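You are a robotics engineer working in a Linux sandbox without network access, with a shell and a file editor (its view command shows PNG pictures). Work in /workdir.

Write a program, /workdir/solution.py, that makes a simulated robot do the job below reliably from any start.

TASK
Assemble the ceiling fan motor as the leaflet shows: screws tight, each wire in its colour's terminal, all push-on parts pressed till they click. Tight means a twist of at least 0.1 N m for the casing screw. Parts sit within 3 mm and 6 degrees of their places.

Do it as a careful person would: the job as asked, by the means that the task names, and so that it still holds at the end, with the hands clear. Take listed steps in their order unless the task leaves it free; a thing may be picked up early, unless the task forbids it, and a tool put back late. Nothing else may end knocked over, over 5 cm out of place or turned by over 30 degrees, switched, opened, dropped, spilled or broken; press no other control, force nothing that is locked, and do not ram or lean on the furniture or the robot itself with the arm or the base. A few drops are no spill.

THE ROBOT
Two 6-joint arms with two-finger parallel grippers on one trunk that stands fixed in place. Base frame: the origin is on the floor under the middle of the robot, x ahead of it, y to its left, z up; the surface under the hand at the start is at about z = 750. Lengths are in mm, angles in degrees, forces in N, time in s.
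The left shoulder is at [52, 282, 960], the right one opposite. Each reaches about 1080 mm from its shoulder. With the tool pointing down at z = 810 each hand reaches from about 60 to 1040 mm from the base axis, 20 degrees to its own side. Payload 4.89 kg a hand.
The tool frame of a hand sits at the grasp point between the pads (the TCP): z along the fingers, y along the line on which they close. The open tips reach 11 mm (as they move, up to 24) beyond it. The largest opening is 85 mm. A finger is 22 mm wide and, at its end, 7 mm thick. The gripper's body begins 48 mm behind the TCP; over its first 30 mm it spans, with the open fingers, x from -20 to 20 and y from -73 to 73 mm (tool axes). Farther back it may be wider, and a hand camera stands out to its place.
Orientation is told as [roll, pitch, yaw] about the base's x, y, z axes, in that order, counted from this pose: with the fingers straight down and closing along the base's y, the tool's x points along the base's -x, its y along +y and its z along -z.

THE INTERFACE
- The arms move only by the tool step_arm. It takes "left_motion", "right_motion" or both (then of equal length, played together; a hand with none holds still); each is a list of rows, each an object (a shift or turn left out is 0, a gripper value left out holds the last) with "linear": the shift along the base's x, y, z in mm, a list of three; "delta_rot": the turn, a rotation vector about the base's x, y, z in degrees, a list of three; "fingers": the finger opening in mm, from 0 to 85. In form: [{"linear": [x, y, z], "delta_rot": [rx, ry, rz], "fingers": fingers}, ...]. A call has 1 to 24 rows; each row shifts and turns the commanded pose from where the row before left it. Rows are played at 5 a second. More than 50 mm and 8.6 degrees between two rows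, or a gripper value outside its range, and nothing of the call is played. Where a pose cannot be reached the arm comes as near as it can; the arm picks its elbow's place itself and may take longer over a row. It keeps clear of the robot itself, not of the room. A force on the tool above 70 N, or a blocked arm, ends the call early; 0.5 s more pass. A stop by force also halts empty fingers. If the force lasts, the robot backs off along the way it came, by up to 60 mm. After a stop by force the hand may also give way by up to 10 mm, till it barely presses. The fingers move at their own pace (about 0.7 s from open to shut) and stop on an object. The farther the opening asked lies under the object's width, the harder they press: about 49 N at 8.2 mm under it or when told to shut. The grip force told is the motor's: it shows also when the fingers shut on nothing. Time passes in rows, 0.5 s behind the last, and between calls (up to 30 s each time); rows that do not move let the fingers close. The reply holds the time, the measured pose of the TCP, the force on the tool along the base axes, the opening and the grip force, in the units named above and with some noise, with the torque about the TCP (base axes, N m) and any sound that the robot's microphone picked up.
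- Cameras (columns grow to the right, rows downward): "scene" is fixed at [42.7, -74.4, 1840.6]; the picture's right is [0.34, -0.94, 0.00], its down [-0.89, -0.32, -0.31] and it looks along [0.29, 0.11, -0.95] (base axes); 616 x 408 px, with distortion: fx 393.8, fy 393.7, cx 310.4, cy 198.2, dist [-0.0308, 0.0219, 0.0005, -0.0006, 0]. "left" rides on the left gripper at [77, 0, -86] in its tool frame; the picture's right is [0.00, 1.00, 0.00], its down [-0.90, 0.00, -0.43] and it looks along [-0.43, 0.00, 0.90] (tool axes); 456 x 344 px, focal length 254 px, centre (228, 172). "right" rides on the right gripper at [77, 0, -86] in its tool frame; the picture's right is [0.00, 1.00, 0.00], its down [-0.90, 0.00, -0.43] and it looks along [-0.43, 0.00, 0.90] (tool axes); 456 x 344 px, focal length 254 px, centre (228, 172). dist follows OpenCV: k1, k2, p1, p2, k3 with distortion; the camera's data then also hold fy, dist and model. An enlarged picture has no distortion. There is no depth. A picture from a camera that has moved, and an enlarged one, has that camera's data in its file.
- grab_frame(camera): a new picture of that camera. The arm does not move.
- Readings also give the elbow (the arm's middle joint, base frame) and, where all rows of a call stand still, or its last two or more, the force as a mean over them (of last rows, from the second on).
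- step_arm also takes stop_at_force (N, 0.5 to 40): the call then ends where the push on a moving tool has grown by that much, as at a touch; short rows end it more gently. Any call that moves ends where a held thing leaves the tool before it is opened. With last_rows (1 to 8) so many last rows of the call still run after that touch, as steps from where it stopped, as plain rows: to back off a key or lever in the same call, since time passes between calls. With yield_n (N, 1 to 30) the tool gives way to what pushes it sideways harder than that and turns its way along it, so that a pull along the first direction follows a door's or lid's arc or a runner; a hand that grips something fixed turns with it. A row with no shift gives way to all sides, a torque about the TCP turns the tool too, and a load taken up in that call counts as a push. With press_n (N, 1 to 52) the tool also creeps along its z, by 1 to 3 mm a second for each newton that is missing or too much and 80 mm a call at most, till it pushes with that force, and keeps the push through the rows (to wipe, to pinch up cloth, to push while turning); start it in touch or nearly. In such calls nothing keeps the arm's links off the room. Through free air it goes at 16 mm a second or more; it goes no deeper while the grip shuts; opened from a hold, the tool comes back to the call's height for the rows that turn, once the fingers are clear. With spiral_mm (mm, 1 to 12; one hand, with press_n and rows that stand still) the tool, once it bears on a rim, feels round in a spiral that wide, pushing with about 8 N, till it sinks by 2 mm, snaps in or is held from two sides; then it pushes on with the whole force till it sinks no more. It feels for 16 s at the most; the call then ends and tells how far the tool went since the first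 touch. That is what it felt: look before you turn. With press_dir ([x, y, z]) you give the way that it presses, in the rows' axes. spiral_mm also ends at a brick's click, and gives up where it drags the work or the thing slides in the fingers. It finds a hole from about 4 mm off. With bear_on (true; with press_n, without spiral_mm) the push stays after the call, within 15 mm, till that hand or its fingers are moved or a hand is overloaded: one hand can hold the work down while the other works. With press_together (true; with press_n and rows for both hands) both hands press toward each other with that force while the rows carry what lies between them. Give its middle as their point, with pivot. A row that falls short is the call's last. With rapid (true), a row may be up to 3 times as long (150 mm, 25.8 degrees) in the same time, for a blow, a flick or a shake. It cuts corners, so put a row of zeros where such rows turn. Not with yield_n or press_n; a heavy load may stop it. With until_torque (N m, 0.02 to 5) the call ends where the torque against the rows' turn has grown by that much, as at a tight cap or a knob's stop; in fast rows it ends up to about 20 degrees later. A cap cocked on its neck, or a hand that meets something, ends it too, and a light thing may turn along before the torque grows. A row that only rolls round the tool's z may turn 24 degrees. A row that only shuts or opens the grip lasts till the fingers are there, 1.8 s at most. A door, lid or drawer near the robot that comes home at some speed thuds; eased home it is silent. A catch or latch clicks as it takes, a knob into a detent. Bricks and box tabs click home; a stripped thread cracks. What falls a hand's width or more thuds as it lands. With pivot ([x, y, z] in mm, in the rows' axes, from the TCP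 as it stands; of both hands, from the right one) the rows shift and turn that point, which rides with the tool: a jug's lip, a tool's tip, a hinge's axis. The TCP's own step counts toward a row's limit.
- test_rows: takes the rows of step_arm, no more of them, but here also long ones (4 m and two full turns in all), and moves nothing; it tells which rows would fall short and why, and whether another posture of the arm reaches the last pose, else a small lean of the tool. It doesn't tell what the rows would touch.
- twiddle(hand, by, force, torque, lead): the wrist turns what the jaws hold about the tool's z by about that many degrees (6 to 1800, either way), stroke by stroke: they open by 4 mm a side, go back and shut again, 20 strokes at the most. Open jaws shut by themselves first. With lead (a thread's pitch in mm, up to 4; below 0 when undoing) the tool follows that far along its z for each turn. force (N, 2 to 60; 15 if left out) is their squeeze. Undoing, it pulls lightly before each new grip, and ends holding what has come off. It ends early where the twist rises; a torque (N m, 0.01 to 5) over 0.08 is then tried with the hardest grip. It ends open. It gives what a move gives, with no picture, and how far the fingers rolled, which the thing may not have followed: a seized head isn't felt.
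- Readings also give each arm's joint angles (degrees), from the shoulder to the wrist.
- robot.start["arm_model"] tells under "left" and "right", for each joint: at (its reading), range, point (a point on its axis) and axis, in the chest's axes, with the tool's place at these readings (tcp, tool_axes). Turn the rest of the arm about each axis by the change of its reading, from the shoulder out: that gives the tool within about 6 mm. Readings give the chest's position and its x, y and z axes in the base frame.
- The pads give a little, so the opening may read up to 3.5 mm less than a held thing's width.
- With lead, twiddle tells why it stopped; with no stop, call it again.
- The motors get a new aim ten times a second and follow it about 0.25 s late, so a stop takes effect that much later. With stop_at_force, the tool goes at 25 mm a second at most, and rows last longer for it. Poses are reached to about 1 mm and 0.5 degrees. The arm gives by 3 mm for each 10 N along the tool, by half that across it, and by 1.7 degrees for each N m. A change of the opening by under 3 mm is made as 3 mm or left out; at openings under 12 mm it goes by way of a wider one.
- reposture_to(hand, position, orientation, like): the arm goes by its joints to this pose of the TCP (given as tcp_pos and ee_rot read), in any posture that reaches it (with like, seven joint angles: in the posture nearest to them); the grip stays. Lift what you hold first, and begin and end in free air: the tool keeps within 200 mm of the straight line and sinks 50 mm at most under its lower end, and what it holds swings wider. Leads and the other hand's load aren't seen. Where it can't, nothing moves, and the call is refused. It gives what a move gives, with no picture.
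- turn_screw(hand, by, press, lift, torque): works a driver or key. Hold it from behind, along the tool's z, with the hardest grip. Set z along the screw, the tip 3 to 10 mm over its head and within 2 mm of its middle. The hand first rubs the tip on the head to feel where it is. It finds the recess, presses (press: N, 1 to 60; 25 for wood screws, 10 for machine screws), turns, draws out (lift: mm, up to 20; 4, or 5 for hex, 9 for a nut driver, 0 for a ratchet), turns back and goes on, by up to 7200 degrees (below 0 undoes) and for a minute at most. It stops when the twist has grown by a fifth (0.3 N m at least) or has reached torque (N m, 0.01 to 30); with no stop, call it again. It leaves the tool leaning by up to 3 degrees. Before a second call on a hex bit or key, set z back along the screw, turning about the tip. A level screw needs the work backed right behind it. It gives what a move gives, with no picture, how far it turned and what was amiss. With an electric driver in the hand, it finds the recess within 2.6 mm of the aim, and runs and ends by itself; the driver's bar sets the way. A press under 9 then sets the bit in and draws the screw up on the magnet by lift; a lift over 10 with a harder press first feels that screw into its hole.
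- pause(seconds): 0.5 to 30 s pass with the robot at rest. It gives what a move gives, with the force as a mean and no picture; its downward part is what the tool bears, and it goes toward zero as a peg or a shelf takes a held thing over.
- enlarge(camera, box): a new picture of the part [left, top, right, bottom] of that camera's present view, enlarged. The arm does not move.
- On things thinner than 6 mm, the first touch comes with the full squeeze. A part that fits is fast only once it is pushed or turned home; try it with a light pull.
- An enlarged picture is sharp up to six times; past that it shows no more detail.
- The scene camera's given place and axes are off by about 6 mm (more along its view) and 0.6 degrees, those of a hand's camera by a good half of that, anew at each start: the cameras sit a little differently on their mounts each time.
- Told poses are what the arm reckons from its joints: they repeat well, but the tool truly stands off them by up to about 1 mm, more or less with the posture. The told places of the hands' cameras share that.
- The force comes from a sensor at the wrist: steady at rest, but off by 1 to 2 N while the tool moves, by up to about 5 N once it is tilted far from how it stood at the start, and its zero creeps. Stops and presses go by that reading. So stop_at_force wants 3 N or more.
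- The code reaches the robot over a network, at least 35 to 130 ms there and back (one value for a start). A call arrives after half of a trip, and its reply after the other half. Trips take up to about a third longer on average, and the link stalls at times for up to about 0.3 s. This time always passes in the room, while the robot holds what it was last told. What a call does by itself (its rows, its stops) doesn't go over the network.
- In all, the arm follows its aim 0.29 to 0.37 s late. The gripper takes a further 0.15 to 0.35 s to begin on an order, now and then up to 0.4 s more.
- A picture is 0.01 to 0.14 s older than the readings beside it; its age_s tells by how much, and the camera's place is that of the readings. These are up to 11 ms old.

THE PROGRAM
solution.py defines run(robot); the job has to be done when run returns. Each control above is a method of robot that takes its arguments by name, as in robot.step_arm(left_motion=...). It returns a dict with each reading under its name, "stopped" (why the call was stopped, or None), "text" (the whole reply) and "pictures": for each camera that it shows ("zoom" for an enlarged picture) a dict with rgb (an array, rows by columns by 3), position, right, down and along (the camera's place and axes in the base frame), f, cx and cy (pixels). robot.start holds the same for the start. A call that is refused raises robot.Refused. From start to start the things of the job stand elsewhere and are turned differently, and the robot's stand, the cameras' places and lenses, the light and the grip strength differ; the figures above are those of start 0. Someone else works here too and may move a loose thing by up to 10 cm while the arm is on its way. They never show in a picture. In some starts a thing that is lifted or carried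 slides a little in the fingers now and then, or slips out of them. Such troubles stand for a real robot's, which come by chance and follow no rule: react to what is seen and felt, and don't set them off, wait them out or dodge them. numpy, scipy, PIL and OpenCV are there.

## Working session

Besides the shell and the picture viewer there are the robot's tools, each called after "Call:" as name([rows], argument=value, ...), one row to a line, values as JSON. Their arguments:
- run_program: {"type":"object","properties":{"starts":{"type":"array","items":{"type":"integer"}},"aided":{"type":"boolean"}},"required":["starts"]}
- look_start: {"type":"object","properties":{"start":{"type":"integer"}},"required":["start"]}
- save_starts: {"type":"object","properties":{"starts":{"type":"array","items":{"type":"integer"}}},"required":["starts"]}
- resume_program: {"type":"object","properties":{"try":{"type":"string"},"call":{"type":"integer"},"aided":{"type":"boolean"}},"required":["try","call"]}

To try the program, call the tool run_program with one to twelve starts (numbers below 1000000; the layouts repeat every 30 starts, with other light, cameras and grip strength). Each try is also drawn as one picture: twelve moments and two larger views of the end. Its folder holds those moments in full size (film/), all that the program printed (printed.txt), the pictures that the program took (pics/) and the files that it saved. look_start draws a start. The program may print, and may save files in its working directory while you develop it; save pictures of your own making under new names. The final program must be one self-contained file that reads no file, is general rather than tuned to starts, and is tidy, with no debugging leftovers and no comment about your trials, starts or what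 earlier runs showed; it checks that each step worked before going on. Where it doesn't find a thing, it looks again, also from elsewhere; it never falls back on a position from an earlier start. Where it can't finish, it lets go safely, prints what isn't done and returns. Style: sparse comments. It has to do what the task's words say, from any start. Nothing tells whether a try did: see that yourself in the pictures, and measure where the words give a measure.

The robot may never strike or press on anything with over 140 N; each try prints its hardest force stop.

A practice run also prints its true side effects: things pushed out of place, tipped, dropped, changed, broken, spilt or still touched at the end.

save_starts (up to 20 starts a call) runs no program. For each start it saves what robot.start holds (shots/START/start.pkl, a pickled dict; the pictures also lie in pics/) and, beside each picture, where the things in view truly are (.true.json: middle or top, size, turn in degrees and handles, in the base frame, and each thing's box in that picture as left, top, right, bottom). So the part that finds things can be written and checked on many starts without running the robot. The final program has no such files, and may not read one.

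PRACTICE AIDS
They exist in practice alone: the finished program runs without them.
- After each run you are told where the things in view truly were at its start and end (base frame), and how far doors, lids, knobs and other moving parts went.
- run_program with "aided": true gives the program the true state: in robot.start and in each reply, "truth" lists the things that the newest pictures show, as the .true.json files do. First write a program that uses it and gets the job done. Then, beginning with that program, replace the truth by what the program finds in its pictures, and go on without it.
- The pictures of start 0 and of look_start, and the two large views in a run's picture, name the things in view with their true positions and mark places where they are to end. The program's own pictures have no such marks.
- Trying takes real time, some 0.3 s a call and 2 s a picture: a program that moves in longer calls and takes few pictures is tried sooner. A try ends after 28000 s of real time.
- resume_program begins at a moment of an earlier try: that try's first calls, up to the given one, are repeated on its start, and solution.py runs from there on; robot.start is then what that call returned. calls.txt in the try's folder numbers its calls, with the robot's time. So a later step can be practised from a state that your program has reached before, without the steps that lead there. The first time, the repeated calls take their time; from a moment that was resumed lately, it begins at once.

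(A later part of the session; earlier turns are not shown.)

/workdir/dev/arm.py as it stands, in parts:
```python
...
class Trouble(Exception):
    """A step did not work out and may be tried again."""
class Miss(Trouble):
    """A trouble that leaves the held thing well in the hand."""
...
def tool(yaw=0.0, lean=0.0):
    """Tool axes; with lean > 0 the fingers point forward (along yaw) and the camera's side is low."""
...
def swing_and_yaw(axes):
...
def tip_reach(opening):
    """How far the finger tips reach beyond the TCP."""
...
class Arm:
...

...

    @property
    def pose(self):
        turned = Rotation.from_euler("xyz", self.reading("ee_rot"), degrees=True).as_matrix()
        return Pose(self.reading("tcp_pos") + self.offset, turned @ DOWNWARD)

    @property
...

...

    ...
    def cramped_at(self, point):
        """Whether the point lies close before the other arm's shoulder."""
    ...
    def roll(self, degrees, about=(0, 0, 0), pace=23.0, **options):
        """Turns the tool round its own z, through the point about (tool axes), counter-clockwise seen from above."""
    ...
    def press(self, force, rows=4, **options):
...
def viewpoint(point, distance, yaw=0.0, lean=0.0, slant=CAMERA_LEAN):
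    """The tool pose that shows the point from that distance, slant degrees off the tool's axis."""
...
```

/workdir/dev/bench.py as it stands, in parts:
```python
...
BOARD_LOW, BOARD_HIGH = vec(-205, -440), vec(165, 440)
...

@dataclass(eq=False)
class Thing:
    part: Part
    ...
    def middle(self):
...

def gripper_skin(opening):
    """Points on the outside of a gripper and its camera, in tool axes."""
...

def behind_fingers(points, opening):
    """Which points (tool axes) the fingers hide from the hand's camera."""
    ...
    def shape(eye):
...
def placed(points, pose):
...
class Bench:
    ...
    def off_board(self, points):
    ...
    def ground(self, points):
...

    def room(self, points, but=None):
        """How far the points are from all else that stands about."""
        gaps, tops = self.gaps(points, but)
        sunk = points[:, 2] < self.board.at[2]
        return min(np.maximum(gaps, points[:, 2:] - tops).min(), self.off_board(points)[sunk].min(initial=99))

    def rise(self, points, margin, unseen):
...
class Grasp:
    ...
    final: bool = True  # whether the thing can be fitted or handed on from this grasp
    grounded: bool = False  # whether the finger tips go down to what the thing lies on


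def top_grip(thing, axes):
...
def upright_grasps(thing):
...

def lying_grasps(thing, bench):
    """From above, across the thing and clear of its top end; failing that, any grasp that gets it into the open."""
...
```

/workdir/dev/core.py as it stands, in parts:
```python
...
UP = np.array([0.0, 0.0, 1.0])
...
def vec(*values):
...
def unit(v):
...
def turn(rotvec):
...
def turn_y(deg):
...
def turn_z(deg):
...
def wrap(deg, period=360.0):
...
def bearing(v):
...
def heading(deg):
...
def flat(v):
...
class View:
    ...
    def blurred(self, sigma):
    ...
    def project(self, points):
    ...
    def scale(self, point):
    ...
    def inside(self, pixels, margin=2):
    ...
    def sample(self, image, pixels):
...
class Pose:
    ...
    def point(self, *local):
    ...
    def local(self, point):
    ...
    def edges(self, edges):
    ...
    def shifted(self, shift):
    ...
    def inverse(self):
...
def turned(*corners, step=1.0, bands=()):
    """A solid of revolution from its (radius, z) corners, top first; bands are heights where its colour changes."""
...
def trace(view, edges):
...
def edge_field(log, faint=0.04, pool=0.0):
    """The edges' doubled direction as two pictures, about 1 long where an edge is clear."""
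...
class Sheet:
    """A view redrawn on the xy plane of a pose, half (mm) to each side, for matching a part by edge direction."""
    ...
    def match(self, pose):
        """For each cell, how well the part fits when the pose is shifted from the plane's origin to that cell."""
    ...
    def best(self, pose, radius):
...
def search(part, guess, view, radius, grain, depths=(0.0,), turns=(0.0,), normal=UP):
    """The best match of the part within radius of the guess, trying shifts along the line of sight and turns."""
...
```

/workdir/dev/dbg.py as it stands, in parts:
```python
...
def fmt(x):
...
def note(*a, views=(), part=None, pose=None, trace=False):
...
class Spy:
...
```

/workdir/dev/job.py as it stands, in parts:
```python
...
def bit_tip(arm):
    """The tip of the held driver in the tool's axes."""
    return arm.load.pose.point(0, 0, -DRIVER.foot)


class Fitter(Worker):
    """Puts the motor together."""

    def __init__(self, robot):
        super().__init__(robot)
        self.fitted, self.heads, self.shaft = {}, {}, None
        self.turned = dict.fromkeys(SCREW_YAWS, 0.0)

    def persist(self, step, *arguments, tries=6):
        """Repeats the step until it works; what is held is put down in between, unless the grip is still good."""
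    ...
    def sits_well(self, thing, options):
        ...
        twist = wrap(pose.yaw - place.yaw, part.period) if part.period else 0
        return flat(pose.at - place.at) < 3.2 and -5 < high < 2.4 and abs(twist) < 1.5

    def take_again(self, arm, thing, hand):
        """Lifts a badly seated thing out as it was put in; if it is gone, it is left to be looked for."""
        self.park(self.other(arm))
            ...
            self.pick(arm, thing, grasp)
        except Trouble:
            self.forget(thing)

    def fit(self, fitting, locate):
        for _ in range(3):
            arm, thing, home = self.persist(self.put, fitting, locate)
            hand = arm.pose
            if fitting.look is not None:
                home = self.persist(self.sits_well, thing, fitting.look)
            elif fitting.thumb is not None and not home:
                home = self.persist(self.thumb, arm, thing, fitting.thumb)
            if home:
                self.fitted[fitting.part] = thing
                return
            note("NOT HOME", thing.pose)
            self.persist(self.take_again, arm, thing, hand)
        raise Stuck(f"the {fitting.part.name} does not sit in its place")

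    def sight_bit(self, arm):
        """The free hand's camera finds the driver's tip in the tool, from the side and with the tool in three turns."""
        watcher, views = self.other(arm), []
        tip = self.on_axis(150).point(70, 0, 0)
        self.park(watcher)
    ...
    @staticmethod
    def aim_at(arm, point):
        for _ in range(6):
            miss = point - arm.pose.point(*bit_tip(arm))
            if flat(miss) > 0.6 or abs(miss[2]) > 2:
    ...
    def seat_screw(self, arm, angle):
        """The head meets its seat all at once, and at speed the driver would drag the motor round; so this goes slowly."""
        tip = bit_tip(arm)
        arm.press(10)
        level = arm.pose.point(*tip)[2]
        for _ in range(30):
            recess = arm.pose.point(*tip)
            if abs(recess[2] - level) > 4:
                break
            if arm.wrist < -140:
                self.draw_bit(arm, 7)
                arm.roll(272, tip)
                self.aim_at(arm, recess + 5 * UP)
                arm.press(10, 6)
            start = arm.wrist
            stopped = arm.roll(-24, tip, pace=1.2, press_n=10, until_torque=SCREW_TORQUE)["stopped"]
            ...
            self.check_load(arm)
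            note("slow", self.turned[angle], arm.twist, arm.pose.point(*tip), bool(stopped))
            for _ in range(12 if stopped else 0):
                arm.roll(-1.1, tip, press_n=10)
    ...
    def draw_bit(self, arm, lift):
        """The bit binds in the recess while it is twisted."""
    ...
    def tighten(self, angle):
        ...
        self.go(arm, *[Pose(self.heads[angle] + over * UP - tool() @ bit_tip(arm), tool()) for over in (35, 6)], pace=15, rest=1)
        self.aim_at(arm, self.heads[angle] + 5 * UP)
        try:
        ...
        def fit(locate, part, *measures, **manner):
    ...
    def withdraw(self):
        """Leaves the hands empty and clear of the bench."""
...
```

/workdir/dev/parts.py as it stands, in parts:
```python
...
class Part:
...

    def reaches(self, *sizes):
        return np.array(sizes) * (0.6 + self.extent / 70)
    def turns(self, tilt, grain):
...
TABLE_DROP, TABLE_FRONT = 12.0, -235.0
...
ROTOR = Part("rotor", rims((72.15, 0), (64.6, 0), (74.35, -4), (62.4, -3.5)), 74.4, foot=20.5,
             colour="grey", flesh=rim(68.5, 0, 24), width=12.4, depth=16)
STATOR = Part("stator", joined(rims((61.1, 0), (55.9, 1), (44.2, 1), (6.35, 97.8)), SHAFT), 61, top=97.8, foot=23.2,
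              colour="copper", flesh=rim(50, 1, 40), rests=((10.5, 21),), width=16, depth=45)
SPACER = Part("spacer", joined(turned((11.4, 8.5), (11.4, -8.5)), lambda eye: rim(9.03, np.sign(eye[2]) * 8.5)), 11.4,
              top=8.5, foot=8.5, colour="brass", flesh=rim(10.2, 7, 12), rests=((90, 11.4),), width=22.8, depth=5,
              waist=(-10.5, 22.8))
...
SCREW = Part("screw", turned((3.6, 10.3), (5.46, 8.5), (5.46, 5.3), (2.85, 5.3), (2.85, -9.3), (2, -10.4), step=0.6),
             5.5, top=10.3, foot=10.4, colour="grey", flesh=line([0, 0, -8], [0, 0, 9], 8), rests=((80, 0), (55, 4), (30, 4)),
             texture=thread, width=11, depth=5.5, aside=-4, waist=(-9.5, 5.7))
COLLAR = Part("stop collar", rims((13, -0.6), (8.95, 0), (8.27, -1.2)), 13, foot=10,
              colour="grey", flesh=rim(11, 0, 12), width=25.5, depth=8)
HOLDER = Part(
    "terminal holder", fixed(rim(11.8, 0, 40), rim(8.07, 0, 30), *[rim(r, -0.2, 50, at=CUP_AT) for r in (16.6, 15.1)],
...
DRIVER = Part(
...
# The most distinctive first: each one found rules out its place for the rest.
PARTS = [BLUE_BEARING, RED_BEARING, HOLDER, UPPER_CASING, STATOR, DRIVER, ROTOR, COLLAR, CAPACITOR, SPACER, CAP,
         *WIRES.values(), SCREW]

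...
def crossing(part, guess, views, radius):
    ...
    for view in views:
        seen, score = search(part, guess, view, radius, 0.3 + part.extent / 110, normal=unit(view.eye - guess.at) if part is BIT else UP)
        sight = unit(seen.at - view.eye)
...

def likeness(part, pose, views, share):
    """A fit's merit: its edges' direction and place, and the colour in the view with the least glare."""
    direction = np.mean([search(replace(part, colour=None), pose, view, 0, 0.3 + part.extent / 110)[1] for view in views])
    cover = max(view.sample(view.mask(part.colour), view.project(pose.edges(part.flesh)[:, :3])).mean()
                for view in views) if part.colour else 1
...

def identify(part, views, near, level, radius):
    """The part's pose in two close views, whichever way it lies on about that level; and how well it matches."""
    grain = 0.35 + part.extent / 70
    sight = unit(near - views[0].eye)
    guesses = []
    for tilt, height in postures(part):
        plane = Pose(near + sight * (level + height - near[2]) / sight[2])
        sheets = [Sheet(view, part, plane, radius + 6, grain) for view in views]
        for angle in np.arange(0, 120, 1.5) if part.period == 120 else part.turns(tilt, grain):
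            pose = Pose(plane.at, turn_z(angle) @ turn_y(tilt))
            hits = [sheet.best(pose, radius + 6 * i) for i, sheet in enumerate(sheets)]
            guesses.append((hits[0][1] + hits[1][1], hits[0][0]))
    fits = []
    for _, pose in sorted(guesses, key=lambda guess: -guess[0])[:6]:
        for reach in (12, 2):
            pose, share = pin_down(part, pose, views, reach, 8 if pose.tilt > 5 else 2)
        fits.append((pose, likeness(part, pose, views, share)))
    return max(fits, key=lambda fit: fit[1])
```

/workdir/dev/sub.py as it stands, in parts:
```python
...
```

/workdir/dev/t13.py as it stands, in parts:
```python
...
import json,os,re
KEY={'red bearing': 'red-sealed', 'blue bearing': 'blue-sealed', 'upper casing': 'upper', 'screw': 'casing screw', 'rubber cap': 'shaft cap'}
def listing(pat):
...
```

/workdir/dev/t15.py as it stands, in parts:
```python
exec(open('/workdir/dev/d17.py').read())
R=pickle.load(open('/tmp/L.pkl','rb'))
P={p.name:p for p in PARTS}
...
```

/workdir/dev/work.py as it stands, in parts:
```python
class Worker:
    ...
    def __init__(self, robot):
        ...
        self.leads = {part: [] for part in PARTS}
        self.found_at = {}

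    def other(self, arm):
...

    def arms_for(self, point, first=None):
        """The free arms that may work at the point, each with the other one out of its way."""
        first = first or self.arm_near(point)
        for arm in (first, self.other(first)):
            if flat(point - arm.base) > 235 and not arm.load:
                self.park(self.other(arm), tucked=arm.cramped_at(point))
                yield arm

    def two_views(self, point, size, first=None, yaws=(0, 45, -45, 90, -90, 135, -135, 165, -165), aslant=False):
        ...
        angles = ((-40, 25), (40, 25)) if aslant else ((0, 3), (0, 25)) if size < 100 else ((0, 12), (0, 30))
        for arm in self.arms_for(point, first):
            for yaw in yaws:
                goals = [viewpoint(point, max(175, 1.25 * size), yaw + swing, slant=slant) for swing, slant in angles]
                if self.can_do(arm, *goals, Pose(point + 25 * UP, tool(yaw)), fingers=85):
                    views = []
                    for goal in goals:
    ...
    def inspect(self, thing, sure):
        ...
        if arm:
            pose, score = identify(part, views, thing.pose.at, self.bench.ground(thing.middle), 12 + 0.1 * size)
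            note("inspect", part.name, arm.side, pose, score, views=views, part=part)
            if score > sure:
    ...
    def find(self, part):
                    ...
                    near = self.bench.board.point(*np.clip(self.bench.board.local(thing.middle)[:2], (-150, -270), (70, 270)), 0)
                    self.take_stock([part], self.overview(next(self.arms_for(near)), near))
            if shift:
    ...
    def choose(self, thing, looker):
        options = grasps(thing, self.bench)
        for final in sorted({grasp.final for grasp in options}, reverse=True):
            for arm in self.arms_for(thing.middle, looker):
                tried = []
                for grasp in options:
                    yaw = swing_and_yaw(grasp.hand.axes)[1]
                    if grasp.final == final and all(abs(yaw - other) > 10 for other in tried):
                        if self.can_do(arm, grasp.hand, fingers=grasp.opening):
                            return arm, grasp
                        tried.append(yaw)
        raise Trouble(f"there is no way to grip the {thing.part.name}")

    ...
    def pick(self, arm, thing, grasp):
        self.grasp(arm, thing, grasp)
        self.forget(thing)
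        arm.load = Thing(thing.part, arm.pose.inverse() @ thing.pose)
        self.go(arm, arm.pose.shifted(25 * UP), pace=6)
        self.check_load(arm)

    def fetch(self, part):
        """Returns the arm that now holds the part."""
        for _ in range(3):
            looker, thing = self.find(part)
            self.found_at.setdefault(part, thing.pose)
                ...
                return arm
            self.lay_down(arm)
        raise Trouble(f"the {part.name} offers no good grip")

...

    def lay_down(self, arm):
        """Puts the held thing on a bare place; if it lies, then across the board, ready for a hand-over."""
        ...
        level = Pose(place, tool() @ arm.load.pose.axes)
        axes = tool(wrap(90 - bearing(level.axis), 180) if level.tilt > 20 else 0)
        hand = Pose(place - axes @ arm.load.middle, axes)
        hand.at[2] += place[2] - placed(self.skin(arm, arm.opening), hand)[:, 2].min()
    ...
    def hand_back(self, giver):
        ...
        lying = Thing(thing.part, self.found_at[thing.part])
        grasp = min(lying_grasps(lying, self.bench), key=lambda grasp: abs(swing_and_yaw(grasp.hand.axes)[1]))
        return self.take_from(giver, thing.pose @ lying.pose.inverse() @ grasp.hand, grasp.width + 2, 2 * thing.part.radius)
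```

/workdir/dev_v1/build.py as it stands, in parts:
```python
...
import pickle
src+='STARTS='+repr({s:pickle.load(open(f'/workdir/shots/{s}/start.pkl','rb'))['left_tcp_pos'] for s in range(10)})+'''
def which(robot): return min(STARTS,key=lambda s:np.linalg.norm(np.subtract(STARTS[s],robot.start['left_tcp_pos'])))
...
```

```bash
cd /workdir; cat > dev/t16.py <<'E'
exec(open('/workdir/dev/d17.py').read())
R=pickle.load(open('/tmp/L.pkl','rb'))
for name,part in (('spacer',SPACER),('rubber cap',CAP)):
    o=[]
    for p,ok,f,sc in R:
        if p!=name or not ok: continue
        d=shot(f)
        for v in d['views']:
            g=v.log[...,1]; px=v.project(d['pose'].edges(part.flesh)[:,:3])
            o.append(np.percentile(v.sample(g,px)-np.percentile(g,65),[10,50,90]))
    print(name,len(o)); print(np.percentile(o,[0,5,50,95,100],axis=0).round(2))
for s in range(10,20):
    j,views=survey(32,s)
    out=[]
    for part in (SPACER,CAP):
        t=j.leads[part][0]
        for v in views:
            px=v.project(t.pose.edges(part.flesh)[:,:3])
            if v.f>300 and v.inside(px).all():
                g=v.log[...,1]; out.append((part.name[:3],*j.bench.board.local(t.pose.at)[:2].round().astype(int),round(float(np.median(v.sample(g,px))-np.percentile(g,65)),2)))
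    print(s,' '.join(f'{a}({b},{c}){d}' for a,b,c,d in out))
E
python3 dev/t16.py
```

```text
spacer 70
[[-1.08 -0.66 -0.29]
 [-0.51 -0.25  0.09]
 [ 0.11  0.22  0.43]
 [ 0.66  0.74  0.81]
 [ 0.78  0.88  0.89]]
rubber cap 46
[[-1.39 -0.97 -0.89]
 [-1.34 -0.96 -0.86]
 [-1.02 -0.84 -0.74]
 [-0.77 -0.71 -0.67]
 [-0.62 -0.59 -0.46]]
10 spa(-135,417)-0.05 rub(138,-363)-0.7
11 spa(-194,419)-0.1 rub(161,-325)-0.7
12 spa(-153,421)-0.05 rub(147,-68)-0.61 rub(147,-68)-0.74
13 spa(131,-338)-0.67 rub(-150,158)-0.58
14 spa(-226,269)-0.62 rub(138,-325)-0.72
15 spa(-141,406)-0.02 rub(123,-66)-0.72 rub(123,-66)-0.85
16 spa(-215,132)0.37 rub(126,-100)-0.81 rub(126,-100)-0.82
17 spa(-221,366)-0.49 rub(107,-415)-0.76
18 spa(-215,322)-0.23 rub(163,-317)-0.75
19 spa(-197,209)0.06 rub(152,-344)-0.69
```

```bash
cd /workdir; cp -r dev /tmp/dev_before_fix; cat > /tmp/e1.py <<'E'
exec(open('/workdir/dev/sub.py').read())
sub('parts',
'ROTOR, COLLAR, CAPACITOR, SPACER, CAP,\n','ROTOR, COLLAR, CAPACITOR, CAP, SPACER,\n',
'''    def reaches(self, *sizes):''','''    @property
    def grain(self):
        return 0.3 + self.extent / 110

    def reaches(self, *sizes):''',
'''        seen, score = search(part, guess, view, radius, 0.3 + part.extent / 110, normal=''','''        seen, score = search(part, guess, view, radius, part.grain, normal=''',
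'''def likeness(part, pose, views, share):
    """A fit's merit: its edges' direction and place, and the colour in the view with the least glare."""
    direction = np.mean([search(replace(part, colour=None), pose, view, 0, 0.3 + part.extent / 110)[1] for view in views])
''','''def weakest_side(part, pose, view):
    """How well the picture's edges run with the part's, in the direction where they do so least."""
    pixels, normals = trace(view, pose.edges(part.shape(pose.local(view.eye))))
    angle = 2 * np.arctan2(normals[:, 1], normals[:, 0])
    cosine, sine = [view.sample(wave, pixels) for wave in edge_field(view.blurred(0.5 * part.grain * view.scale(pose.at)))]
    weights = np.maximum(np.cos(angle - np.radians(np.arange(0, 360, 45))[:, None]), 0)
    weights = weights[weights.mean(1) > 0.1]
    return (weights @ (cosine * np.cos(angle) + sine * np.sin(angle)) / weights.sum(1)).min()


def likeness(part, pose, views, share):
    """A fit's merit: its edges' direction and place, and the colour in the view with the least glare."""
    if part.extent < 1.8 * part.radius:
        direction = np.mean([weakest_side(part, pose, view) for view in views])
    else:
        direction = np.mean([search(replace(part, colour=None), pose, view, 0, part.grain)[1] for view in views])
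''',
'''def identify(part, views, near, level, radius):
    """The part's pose in two close views, whichever way it lies on about that level; and how well it matches."""
    grain = 0.35 + part.extent / 70
    sight = unit(near - views[0].eye)
    guesses = []
    for tilt, height in postures(part):
        plane = Pose(near + sight * (level + height - near[2]) / sight[2])
        sheets = [Sheet(view, part, plane, radius + 6, grain) for view in views]
        for angle in np.arange(0, 120, 1.5) if part.period == 120 else part.turns(tilt, grain):
            pose = Pose(plane.at, turn_z(angle) @ turn_y(tilt))
            hits = [sheet.best(pose, radius + 6 * i) for i, sheet in enumerate(sheets)]
            guesses.append((hits[0][1] + hits[1][1], hits[0][0]))
    fits = []
    for _, pose in sorted(guesses, key=lambda guess: -guess[0])[:6]:
        for reach in (12, 2):
            pose, share = pin_down(part, pose, views, reach, 8 if pose.tilt > 5 else 2)
        fits.append((pose, likeness(part, pose, views, share)))
    return max(fits, key=lambda fit: fit[1])
''','''def identify(part, views, near, level, radius, slopes=()):
    """The part's pose in two close views, and how well it matches. It may lie any way on about that level,
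    or be tipped by one of the slopes (rotations)."""
    grain = 0.35 + part.extent / 70
    sight = unit(near - views[0].eye)
    level_guesses, tipped_guesses = [], []
    for tilt, height in postures(part):
        plane = Pose(near + sight * (level + height - near[2]) / sight[2])
        sheets = [Sheet(view, part, plane, radius + 6, grain) for view in views]
        for slope in (None, *slopes) if not tilt else (None,):
            for angle in np.arange(0, 120, 1.5) if part.period == 120 else part.turns(tilt, grain):
                axes = turn_z(angle) @ turn_y(tilt)
                pose = Pose(plane.at, axes if slope is None else slope @ axes)
                hits = [sheet.best(pose, radius + 6 * i) for i, sheet in enumerate(sheets)]
                (level_guesses if slope is None else tipped_guesses).append((hits[0][1] + hits[1][1], hits[0][0]))
    fits = []
    for guesses in (level_guesses, tipped_guesses):
        for _, pose in sorted(guesses, key=lambda guess: -guess[0])[:6]:
            for reach in (12, 2):
                pose, share = pin_down(part, pose, views, reach, 8 if pose.tilt > 5 else 2)
            fits.append((pose, likeness(part, pose, views, share) - 0.03 * (guesses is tipped_guesses)))
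    return max(fits, key=lambda fit: fit[1])
''')
sub('bench',
'''    def room(self, points, but=None):''','''    def slopes(self, thing):
        """The rotations by which the thing may be tipped over the board's edges near it."""
        local, reach = self.board.local(thing.middle), thing.part.radius + 10
        steepest = np.degrees(np.arctan2(1.5 * TABLE_DROP, thing.part.radius))
        outward = [side * self.board.axes[:, i] for side, edge in ((-1, BOARD_LOW), (1, BOARD_HIGH)) for i in (0, 1)
                   if abs(local[i] - edge[i]) < reach]
        return [turn(angle * np.cross(UP, way)) for way in outward for angle in steepest * np.linspace(0.25, 1.25, 5)]

    def room(self, points, but=None):''')
E
python3 /tmp/e1.py; cat > dev/t17.py <<'E'
exec(open('/workdir/dev/d17.py').read())
import time,re
ims=[]
for s,f,part in ((15,113,ROTOR),(15,122,ROTOR),(15,275,ROTOR),(15,202,ROTOR),(13,196,SPACER),(18,375,SPACER),(14,165,SPACER),(16,None,SPACER),(19,None,SPACER)):
    j=state(32,s)
    if f is None: f=int(re.search(r'#(\d+) t\d+ inspect spacer',open(f'/workdir/runs/032_start{s}/log.txt').read())[1])
    d=shot(f'/workdir/runs/032_start{s}/d{f:04d}.pkl'); th=Thing(part,d['pose']); t=time.time()
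    pose,score=identify(part,d['views'],th.pose.at,j.bench.ground(th.middle),12+0.1*(2.1*part.extent+28),j.bench.slopes(th))
    print(s,f,fmt(d['pose']),'->',fmt(pose),round(score,2),len(j.bench.slopes(th)),round(time.time()-t,1))
    ims.append(draw(d['views'][0],part.shape,pose))
sheet(ims,5,0.6)
E
python3 dev/t17.py
```

```text
15 113 <640.4,-233.2,776.4 t1.9 b24 y-0.0> -> <641.9,-232.0,782.8 t8.2 b1 y9.7> 0.79 5 0.7
15 122 <640.4,-234.1,771.1 t3.5 b119 y0.0> -> <642.5,-231.9,781.6 t8.3 b1 y4.0> 0.78 5 0.7
15 275 <495.2,382.4,786.5 t3.2 b-50 y-0.0> -> <486.2,385.2,798.8 t1.4 b-150 y0.0> 0.39 0 0.1
15 202 <485.9,386.8,797.8 t1.7 b-140 y0.0> -> <493.5,382.9,790.1 t3.4 b-28 y0.0> 0.38 0 0.1
13 196 <609.8,-319.5,795.9 t86.6 b-90 y-89.8> -> <607.5,-320.2,783.3 t93.4 b90 y92.3> 0.41 5 1.3
18 375 <414.4,96.0,788.7 t91.4 b-90 y-89.4> -> <414.5,96.0,790.1 t91.4 b-90 y-90.0> 0.19 0 0.9
14 165 <186.4,229.8,760.1 t89.6 b-2 y3.0> -> <186.4,229.8,760.1 t89.5 b-2 y8.4> 0.62 0 0.9
16 163 <347.0,138.8,759.2 t0.8 b-8 y0.0> -> <347.0,138.8,759.2 t0.8 b-4 y-0.0> 0.91 5 1.3
19 161 <316.3,219.6,770.8 t0.5 b107 y0.0> -> <316.3,219.6,770.8 t0.5 b111 y-0.0> 0.89 5 1.3
```

```bash
cd /workdir; cat > dev/t18.py <<'E'
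exec(open('/workdir/dev/d17.py').read())
import re,collections
R=pickle.load(open('/tmp/L.pkl','rb'))
P={p.name:p for p in PARTS}
out=[];J={}
for part,ok,f,sc in R:
    if sc<0.3: continue
    run,s=map(int,re.search(r'runs/(\d+)_start(\d+)',f).groups())
    try:
        if (run,s) not in J: J[run,s]=state(run,s)
    except Exception: continue
    j=J[run,s]; d=shot(f); p=P[part]; th=Thing(p,d['pose'])
    pose,score=identify(p,d['views'],th.pose.at,j.bench.ground(th.middle),12+0.1*(2.1*p.extent+28),j.bench.slopes(th))
    out.append((part,ok,f,sc,score,flat(pose.at-th.pose.at),th.pose.tilt,pose.tilt))
pickle.dump(out,open('/tmp/I.pkl','wb'))
E
nohup python3 dev/t18.py > /tmp/t18.out 2>&1 &
sleep 1; echo started
```

```text
started
```

```bash
cd /workdir; cat runs/034_start*/printed.txt | head -34; cat > /tmp/e2.py <<'E'
exec(open('/workdir/dev/sub.py').read())
s=open('/workdir/dev/bench.py').read()
a=s.index('def gripper_skin'); b=s.index('def behind_fingers')
s=s[:a]+'''def dotted(*corners):
    """Points at most 5 mm apart along the line through the corners."""
    corners = np.array(corners, float)
    return np.vstack([np.linspace(a, b, int(np.linalg.norm(b - a) / 5) + 2) for a, b in zip(corners, corners[1:])])


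def gripper_skin(opening):
    """Points on the outside of a gripper and its camera, in tool axes."""
    tip, gap = tip_reach(opening), opening / 2
    finger = dotted((11, gap, tip), (11, gap + 7, tip), (11, gap + 9, tip - 18), (11, gap + 15, tip - 37),
                    (20, gap + 28, tip - 52), (20, 73, -48), (20, 0, -48))
    camera = dotted((-40, 25, -70), (100, 25, -68), (100, 25, -110))
    half = np.vstack([finger * [x, 1, 1] for x in np.linspace(-1, 1, 7)] + [camera * [1, y, 1] for y in (0, 0.3, 0.7, 1)])
    return np.vstack([half, half * [1, -1, 1]])


'''+s[b:]
a=s.index('def lying_grasps')
s=s[:a]+'''def low_grasps(thing, bench, point, forward, width, cost, lean=0):
    """Grasps with the fingers' lowest edge beside the point, just under it or on the ground."""
    for back, play in ((0, 12), (0, 6), (180, 12), (180, 6))[:2 if lean else 4]:
        axes, opening = tool(forward + back, lean), max(width + play, 12.5)
        edge = axes @ vec(11 * np.sign(lean), 0, tip_reach(width))
        skin = placed(gripper_skin(opening), Pose(point - edge, axes))
        ground = bench.ground(skin[skin[:, 2] < skin[:, 2].min() + 1])
        lowest = max(ground + 0.8, point[2] - 7)
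        shallow = max(0, lowest + 1.5 - max(point[2], thing.middle[2]))
        if shallow < 3.5:
            yield Grasp(Pose(vec(*point[:2], lowest) - edge, axes), width, opening,
                        cost + 12 - play + 15 * shallow + back * (thing.part is DRIVER),
                        final=not cost, grounded=lowest < ground + 1 and opening < 22, lean=lean)


def waist_grasps(thing, bench):
    """Across a lying thing and clear of its top end."""
    along, width = thing.part.waist
    return low_grasps(thing, bench, thing.pose.point(0, 0, along), bearing(thing.pose.axis), width, 0)


def rough_grasps(thing, bench):
    """Any grasp that gets the thing into the open."""
    along = bearing(thing.pose.axis)
    for lean in (0, *LEANS):
        for yaw in [*wrap(along + np.arange(0, 180, 15), 180), bench.board.yaw, bench.board.yaw + 90]:
            width, skew = np.ptp(thing.skin() @ heading(yaw + 90)), np.radians(yaw - along)
            cost = AWKWARD + (8 * abs(np.sin(skew)) + 6 * abs(np.sin(2 * skew))) * np.sin(np.radians(thing.pose.tilt))
            for shift in range(-8, 9, 2) if width < 72 and not (lean and abs(yaw) > 45) else ():
                yield from low_grasps(thing, bench, thing.middle + shift * heading(yaw), yaw, width, cost + abs(shift), lean)


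def alike(a, b):
    """Whether two tool poses put the fingers in about the same places."""
    return np.linalg.norm(a.at - b.at) < 6 and np.abs((a.axes * b.axes).sum(0)).min() > np.cos(np.radians(10))


def grasps(thing, bench, failed):
    """The grasps that leave room for the gripper, the best first."""
    part, tilt = thing.part, thing.pose.tilt
    options = [*(upright_grasps(thing) if tilt < (20 if part is SCREW else 45) else ()),
               *(waist_grasps(thing, bench) if tilt > 65 and part.waist else ()),
               *(rough_grasps(thing, bench) if part is not DRIVER else ())]
    roomy = []
    for grasp in options:
        room, yaw = bench.room(placed(gripper_skin(grasp.opening), grasp.hand), thing), swing_and_yaw(grasp.hand.axes)[1]
        if room > 0.8 and abs(yaw) <= 171:
            risks = (room < 3) + sum(alike(grasp.hand, hand) for hand in failed)
            grasp.cost += 3 * max(0, 9 - room) + abs(yaw) / 30 + 1.3 * AWKWARD * risks
            roomy.append(grasp)
    return sorted(roomy, key=lambda grasp: grasp.cost)
'''
open('/workdir/dev/bench.py','w').write(s)
sub('bench',
'''@dataclass
class Grasp:''','''AWKWARD = 100.0  # from this cost on, a grasp is taken only if neither arm has a better one
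LEANS = (-30, -45)  # close before its own shoulder, an arm reaches the table only with the tool leaning


@dataclass
class Grasp:''',
'''what the thing lies on
''','''what the thing lies on
    lean: float = 0.0
''',
'''        gaps, tops = self.gaps(points, but)
        sunk = points[:, 2] < self.board.at[2]
        return min(np.maximum(gaps, points[:, 2:] - tops).min(), self.off_board(points)[sunk].min(initial=99))''',
'''        gaps, tops = self.gaps(points, but)
        depth = self.board.at[2] - points[:, 2]
        edge = self.off_board(points)[depth > 0].min(initial=99) * (depth.max() < TABLE_DROP)
        return min(np.maximum(gaps, points[:, 2:] - tops).min(), edge)''')
sub('work',
'''        self.found_at = {}
''','''        self.found_at, self.failed_grips = {}, []
''',
'''    def arms_for(self, point, first=None):
        """The free arms that may work at the point, each with the other one out of its way."""
        first = first or self.arm_near(point)
        for arm in (first, self.other(first)):
            if flat(point - arm.base) > 235 and not arm.load:
                self.park(self.other(arm), tucked=arm.cramped_at(point))
                yield arm
''','''    def stances(self, point, first=None, leans=(0, *LEANS)):
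        """The free arms that may work at the point, each with a lean of its tool and the other arm out of its way."""
        first = first or self.arm_near(point)
        for lean in leans:
            for arm in (first, self.other(first)):
                distance = flat(point - arm.base)
                if not arm.load and (distance < 320 if lean else distance > 235):
                    self.park(self.other(arm), tucked=arm.cramped_at(point))
                    yield arm, lean
''',
'''        for arm in self.arms_for(point, first):
            for yaw in yaws:
                goals = [viewpoint(point, max(175, 1.25 * size), yaw + swing, slant=slant) for swing, slant in angles]
                if self.can_do(arm, *goals, Pose(point + 25 * UP, tool(yaw)), fingers=85):
''','''        for arm, lean in self.stances(point, first):
            for yaw in yaws:
                goals = [viewpoint(point, max(175, 1.25 * size), yaw + swing, lean, slant) for swing, slant in angles]
                if self.can_do(arm, *goals, *([] if lean else [Pose(point + 25 * UP, tool(yaw))]), fingers=85):
''',
'''            pose, score = identify(part, views, thing.pose.at, self.bench.ground(thing.middle), 12 + 0.1 * size)
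''','''            ground, slopes = self.bench.ground(thing.middle), self.bench.slopes(thing)
            pose, score = identify(part, views, thing.pose.at, ground, 12 + 0.1 * size, slopes)
''',
'''self.overview(next(self.arms_for(near)), near))''','''self.overview(next(self.stances(near, leans=(0,)))[0], near))''',
'''        options = grasps(thing, self.bench)
        for final in sorted({grasp.final for grasp in options}, reverse=True):
            for arm in self.arms_for(thing.middle, looker):
                tried = []
                for grasp in options:
                    yaw = swing_and_yaw(grasp.hand.axes)[1]
                    if grasp.final == final and all(abs(yaw - other) > 10 for other in tried):
                        if self.can_do(arm, grasp.hand, fingers=grasp.opening):
                            return arm, grasp
                        tried.append(yaw)
''','''        options = grasps(thing, self.bench, self.failed_grips)
        for awkward in (False, True):
            kind = [grasp for grasp in options if (grasp.cost >= AWKWARD) == awkward]
            for arm, lean in self.stances(thing.middle, looker, sorted({grasp.lean for grasp in kind}, key=abs)):
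                tried = []
                for grasp in kind:
                    yaw = swing_and_yaw(grasp.hand.axes)[1]
                    if grasp.lean == lean and all(abs(yaw - other) > 10 for other in tried):
                        if self.can_do(arm, grasp.hand, fingers=grasp.opening):
                            return arm, grasp
                        tried.append(yaw)
''',
'''        self.grasp(arm, thing, grasp)
        self.forget(thing)
        arm.load = Thing(thing.part, arm.pose.inverse() @ thing.pose)
        self.go(arm, arm.pose.shifted(25 * UP), pace=6)
        self.check_load(arm)
''','''        try:
            self.grasp(arm, thing, grasp)
            self.forget(thing)
            arm.load = Thing(thing.part, arm.pose.inverse() @ thing.pose)
            self.go(arm, arm.pose.shifted(25 * UP), pace=6)
            self.check_load(arm)
        except Trouble:
            self.failed_grips.append(grasp.hand)
            raise
''',
'''            self.lay_down(arm)
        raise Trouble(f"the {part.name} offers''','''            self.lay_down(arm, grasp.lean)
        raise Trouble(f"the {part.name} offers''',
'''    def lay_down(self, arm):''','''    def lay_down(self, arm, lean=0):''',
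'''        axes = tool(wrap(90 - bearing(level.axis), 180) if level.tilt > 20 else 0)
''','''        axes = tool(wrap(90 - bearing(level.axis), 180) if level.tilt > 20 and not lean else 0, lean)
''',
'''grasp = min(lying_grasps(lying, self.bench)''','''grasp = min(waist_grasps(lying, self.bench)''')
sub('job',
'''    return arm.load.pose.point(0, 0, -DRIVER.foot)
''','''    return arm.load.pose.point(0, 0, -DRIVER.foot)


def turning_point(poses, tip, head):
    """The bit's tip in the tool and the screw's recess, from guesses of both and tool poses with the bit engaged."""
    def misses(x):
        gaps = [(pose.point(*x[:2], tip[2])[:2] - x[2:]) / 0.4 for pose in poses]
        return np.concatenate([*gaps, (x[:2] - tip[:2]) / 2, (x[2:] - head[:2]) / 0.7])

    x = least_squares(misses, np.append(tip[:2], head[:2])).x
    return vec(*x[:2], tip[2]), vec(*x[2:], poses[-1].point(*tip)[2])
''',
'''and -5 < high < 2.4 and''','''and -5 < high < (6 if part is SCREW else 2.4) and''',
'''        """Lifts a badly seated thing out as it was put in; if it is gone, it is left to be looked for."""''',
'''        """Lifts a badly seated thing out as it was put in; tells whether the fingers got it."""''',
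'''        except Trouble:
            self.forget(thing)

    def fit(self, fitting, locate):
        for _ in range(3):
            arm, thing, home = self.persist(self.put, fitting, locate)
            hand = arm.pose
            if fitting.look is not None:
                home = self.persist(self.sits_well, thing, fitting.look)
            elif fitting.thumb is not None and not home:
                home = self.persist(self.thumb, arm, thing, fitting.thumb)
            if home:
                self.fitted[fitting.part] = thing
                return
            note("NOT HOME", thing.pose)
            self.persist(self.take_again, arm, thing, hand)
''','''        except Trouble:
            return thing not in self.bench.things
        return True

    def fit(self, fitting, locate):
        for _ in range(3):
            arm, thing, home = self.persist(self.put, fitting, locate)
            hand, place = arm.pose, thing.pose
            for _ in range(2):
                thing.pose = place
                if fitting.look is not None:
                    home = self.persist(self.sits_well, thing, fitting.look)
                elif fitting.thumb is not None and not home:
                    home = self.persist(self.thumb, arm, thing, fitting.thumb)
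                if home:
                    self.fitted[fitting.part] = thing
                    return
                note("NOT HOME", thing.pose)
                if self.persist(self.take_again, arm, thing, hand):
                    break
            self.forget(thing)
''',
'''    def aim_at(arm, point):
        for _ in range(6):
            miss = point - arm.pose.point(*bit_tip(arm))''','''    def aim_at(arm, tip, point):
        for _ in range(6):
            miss = point - arm.pose.point(*tip)''',
'''        tip = bit_tip(arm)
        arm.press(10)
        level = arm.pose.point(*tip)[2]
        for _ in range(30):
            recess = arm.pose.point(*tip)
            if abs(recess[2] - level) > 4:
                break
            if arm.wrist < -140:
                self.draw_bit(arm, 7)
                arm.roll(272, tip)
                self.aim_at(arm, recess + 5 * UP)
                arm.press(10, 6)
''','''        arm.press(10)
        engaged, adrift = [arm.pose], 0
        for _ in range(30):
            tip, recess = turning_point(engaged, bit_tip(arm), self.heads[angle])
            if arm.wrist < -140:
                self.draw_bit(arm, 7)
                for _ in range(4):
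                    arm.roll(68, tip, pace=8)
                self.aim_at(arm, tip, recess + 5 * UP)
                arm.press(10, 6)
''',
'''            note("slow", self.turned[angle], arm.twist, arm.pose.point(*tip), bool(stopped))
''','''            note("slow", self.turned[angle], arm.twist, arm.pose.point(*tip), tip, recess, bool(stopped))
            height = arm.pose.point(*tip)[2] - recess[2]
            adrift = 0 if abs(height) < 1 else adrift + 1
            if height < -1 or adrift > 4:
                raise Miss("the bit has left the screw's recess")
            engaged += [] if adrift else [arm.pose]
''',
'''        self.aim_at(arm, self.heads[angle] + 5 * UP)''','''        self.aim_at(arm, bit_tip(arm), self.heads[angle] + 5 * UP)''')
E
python3 /tmp/e2.py; grep -n "arms_for\|lying_grasps" dev/{work,job,bench}.py; cat /tmp/t18.out; ls /tmp/I.pkl
```

```text
== left own
   0    0 ####### ####### ####### .###### 
   0  -15 .###### .###### ..##### ....... 
   0  -30 ....##. ....... ....... ....... 
   0  -45 ....... ....... ....... ....... 
  30  -30 ######. ..##... ....... ....... 
 -30  -30 ####### ....### ....... ....... 
  45    0 ####### ####### ####### .###### 
 -45    0 ####### ####### ####### .###### 
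  90    0 ####### ####### ####### .###### 
 -90    0 ####### ####### ####### .###### 
  60  -30 ######. ######. ####... ....... 
 -60  -30 ####### ####### ....### .....## 
  90  -30 ####### ####### ######. #####.. 
 -90   30 ####### ####### #####.. #####.. 
== right cross, left tucked
   0    0 ..##### ..##### ...o#.# ......# 
   0  -15 ...##.# .....o# .....## .....## 
   0  -30 .....## .....## .....## .....## 
   0  -45 ....o## ....o## ....### ....### 
  30  -30 ####### ...o### ...o### ...#### 
 -30  -30 ####### ....... ......# ......# 
  45    0 ####### ####### ......# ......# 
 -45    0 ####### ####### ......# ......# 
  90    0 ####### ####### ....#.# ......# 
 -90    0 ####### ####### ....#.# ......# 
  60  -30 ####### ####### ..o#### ..o#### 
 -60  -30 ####### ####### ....... ....... 
  90  -30 ####### ####### ..##### ..o#### 
 -90   30 ####### ####### ..##### ..o#### ls: cannot access '/tmp/I.pkl': No such file or directory
```

```bash
cd /workdir; sed -i 's/for s in range(10)})/for s in range(20)})/' dev/build.py; cat > dev/x9.py <<'E'


def run(robot):
    j = Fitter(Spy(robot))
    plan = {11: [SCREW] * 3, 13: [SPACER], 14: [CAPACITOR, SPACER], 15: [ROTOR], 17: [SPACER, CAPACITOR], 18: [SPACER, CAP, STATOR],
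            19: [HOLDER, SCREW, SCREW, SCREW]}[which(robot)]
    j.persist(j.settle_in)
    def trial(part):
        arm = j.hold_upright(part)
        j.park(j.other(arm))
        j.travel(arm, Pose(j.casing.at + 170 * UP, tool()), rest=1)
        j.look_in_hand(arm)
        note('HELD', part.name, arm.carried)
        j.lay_down(arm)
        j.leads[part].pop(0)
    for part in plan:
        try:
            note('STEP', part.name)
            j.persist(trial, part)
        except Exception as e:
            note('FAILED', part.name, repr(e), trace=not isinstance(e, (Stuck, Trouble)))
    note('DONE')
    j.withdraw()
E
python3 dev/build.py x9.py; cat > dev/t19.py <<'E'
exec(open('/workdir/dev/d17.py').read())
import time
def show(s,part,pose,n=4):
    j=state(32,s); th=Thing(part,pose)
    j.bench.things=[t for t in j.bench.things if flat(t.middle-th.middle)>15]+[th]
    t=time.time(); G=grasps(th,j.bench,[])
    print(s,part.name,len(G),round(time.time()-t,1))
    for lean in (0,-30,-45):
        for g in [g for g in G if g.lean==lean][:n if not lean else 1]:
            print('   ',fmt(g.hand.at),round(swing_and_yaw(g.hand.axes)[1]),g.lean,round(g.cost),g.final,g.grounded,round(g.opening),round(j.bench.room(placed(gripper_skin(g.opening),g.hand),th),1))
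print(len(gripper_skin(30)))
show(17,SPACER,Pose([188,381,761.4],turn_z(40)@turn_y(90)))
show(18,SPACER,Pose([196,335,758.5]))
show(13,SPACER,Pose([296,137,763],turn_y(-36)))
show(15,ROTOR,Pose([642,-232,782],turn_y(8)))
for s in (10,):
    j=state(32,s)
    for p in PARTS:
        if j.leads[p]: show(s,p,j.leads[p][0].pose,1)
E
python3 dev/t19.py
```

```text
936
17 spacer 665 2.5
    [180.0,374.3,778.4] 40 0 20 True False 29 4.9
    [180.0,374.3,778.4] -140 0 23 True False 29 4.9
    [186.0,381.0,778.1] 0 0 113 False False 40 10.3
    [188.0,381.0,778.1] 0 0 113 False False 40 8.3
    [190.3,381.4,780.4] 10 -30 110 False False 40 11.9
    [197.0,381.0,778.9] 0 -45 111 False False 40 12.2
18 spacer 154 1.2
    [196.0,335.0,786.0] 0 0.0 0 True False 37 35.6
    [196.0,335.0,786.0] -15 0.0 1 True False 37 32.1
    [196.0,335.0,786.0] 15 0.0 1 True False 37 32.2
    [196.0,335.0,786.0] -30 0.0 1 True False 37 27.2
    [196.5,335.0,778.0] 0 -30 102 False False 34 9.7
    [199.3,335.0,776.5] 0 -45 107 False False 34 8.5
13 spacer 322 2.6
    [279.8,137.0,785.3] 90 0.0 11 True False 37 6.2
    [279.8,137.0,785.3] -90 0.0 11 True False 37 6.2
    [279.8,137.0,785.3] -90 0.0 24 True False 31 3.9
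    [279.8,137.0,785.3] 90 0.0 24 True False 31 3.9
    [297.7,138.7,789.9] 45 -30 149 False False 39 7.1
    [302.4,143.4,788.4] 45 -45 143 False False 39 9.0
15 rotor 64 0.3
    [574.6,-232.0,790.3] -90 0.0 3 True False 26 28.8
    [711.8,-232.0,790.3] 90 0.0 3 True False 26 31.9
    [574.6,-232.0,790.3] 90 0.0 3 True False 26 28.8
    [574.6,-232.0,790.3] -90 0.0 9 True False 20 28.6
10 blue bearing 802 2.9
    [263.6,236.0,791.4] 0 0.0 0 True False 49 15.0
    [265.6,236.0,788.6] 0 -30 100 False False 46 13.8
    [272.2,236.0,787.2] 0 -45 100 False False 46 13.7
10 red bearing 802 2.9
    [263.6,307.2,790.7] 0 0.0 0 True False 46 12.3
    [265.8,307.2,788.9] 0 -30 100 False False 44 11.1
    [272.4,307.2,787.4] 0 -45 100 False False 44 11.1
10 terminal holder 4 0.0
    [253.4,-116.4,791.3] -80 0.0 3 True False 38 29.8
10 upper casing 46 0.2
    [442.8,292.9,819.9] 0 0.0 0 True False 58 99.0
10 stator 46 0.2
    [288.4,-239.7,859.0] 75 0.0 3 True False 30 55.6
10 screwdriver 2 0.0
    [393.8,-445.5,791.4] 0 0 11 True False 37 5.4
10 rotor 84 0.3
    [473.4,-324.6,791.1] 0 0.0 0 True False 26 27.4
10 stop collar 802 2.7
    [263.7,108.5,788.1] 0 0.0 0 True False 40 10.8
    [266.1,108.5,789.3] 0 -30 100 False False 36 9.1
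    [272.8,108.5,787.8] 0 -45 100 False False 36 9.1
10 capacitor 706 2.3
    [235.2,-399.6,792.5] -68 0 2 True False 39 25.1
    [233.0,-390.8,793.0] 22 -30 109 False False 58 24.0
    [238.8,-388.4,791.9] 22 -45 109 False False 58 12.8
10 rubber cap 802 2.9
    [551.3,-403.7,796.2] 0 0.0 0 True False 38 35.3
    [553.8,-403.7,790.1] 0 -30 100 False False 34 47.7
    [560.6,-403.7,788.6] 0 -45 100 False False 34 51.2
10 spacer 802 3.0
    [277.9,376.3,798.3] 0 0.0 0 True False 37 25.9
    [280.5,376.3,790.1] 0 -30 100 False False 34 26.0
    [287.2,376.3,788.6] 0 -45 100 False False 34 18.3
10 red wire 802 2.9
    [422.5,-371.0,804.3] 0 0.0 15 True False 21 3.9
    [425.1,-371.0,815.2] 0 -30 100 False False 19 12.5
    [431.9,-371.0,813.6] 0 -45 100 False False 19 12.4
10 blue wire 731 2.9
    [333.4,-371.4,804.3] 0 0.0 15 True False 21 3.9
    [336.0,-371.4,815.2] 0 -30 100 False False 19 12.5
    [338.1,-374.1,813.6] -30 -45 107 False False 19 8.4
10 black wire 730 2.9
    [377.3,-371.7,804.3] 0 0.0 15 True False 21 3.9
    [379.9,-371.7,815.2] 0 -30 100 False False 19 12.5
    [386.3,-369.3,813.6] 15 -45 100 False False 19 9.1
10 screw 531 2.6
    [223.7,121.2,787.4] 7 0 47 True True 12 7.1
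    [217.1,120.5,789.7] 7 -30 153 False True 16 5.1
    [223.8,121.3,788.1] 7 -45 151 False True 16 5.5
```

```bash
cd /workdir; python3 - <<'E'
exec(open('/workdir/dev/sub.py').read())
sub('bench','''    for lean in (0, *LEANS):
        for yaw in [*wrap''','''    for lean in LEANS if thing.pose.tilt < 20 else (0, *LEANS):
        for yaw in [*wrap''')
E
python3 dev/build.py x9.py; ls /tmp/I.pkl; python3 - <<'E'
import re,glob,numpy as np
D=[]
for lg in glob.glob('/workdir/runs/03[0-3]_start*/log.txt'):
    prev=None
    for l in open(lg):
        m=re.match(r'#(\d+) t\d+ slow \S+ \S+ \[.*,(\S+)\] (\w+)',l)
        if 'turn_screw' in l: prev=None
        if m:
            z=float(m[2])
            if prev: D.append((round(z-prev[1],1),int(m[1])-prev[0]>3))
            prev=(int(m[1]),z)
import collections
print(sorted(collections.Counter(D).items()))
E
```

```text
[((-4.1, False), 2), ((-4.0, False), 1), ((-3.9, False), 1), ((-2.2, True), 1), ((-1.2, False), 2), ((-1.0, False), 1), ((-0.8, False), 1), ((-0.5, False), 1), ((-0.4, False), 4), ((-0.3, False), 6), ((-0.3, True), 2), ((-0.2, False), 11), ((-0.2, True), 3), ((-0.1, False), 56), ((-0.1, True), 2), ((0.0, False), 229), ((0.0, True), 2), ((0.1, False), 22), ((0.1, True), 3), ((0.2, False), 10), ((0.3, False), 3), ((2.8, True), 1), ((2.9, True), 1), ((3.0, True), 1), ((3.6, True), 1), ((4.1, True), 1)]ls: cannot access '/tmp/I.pkl': No such file or directory
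```

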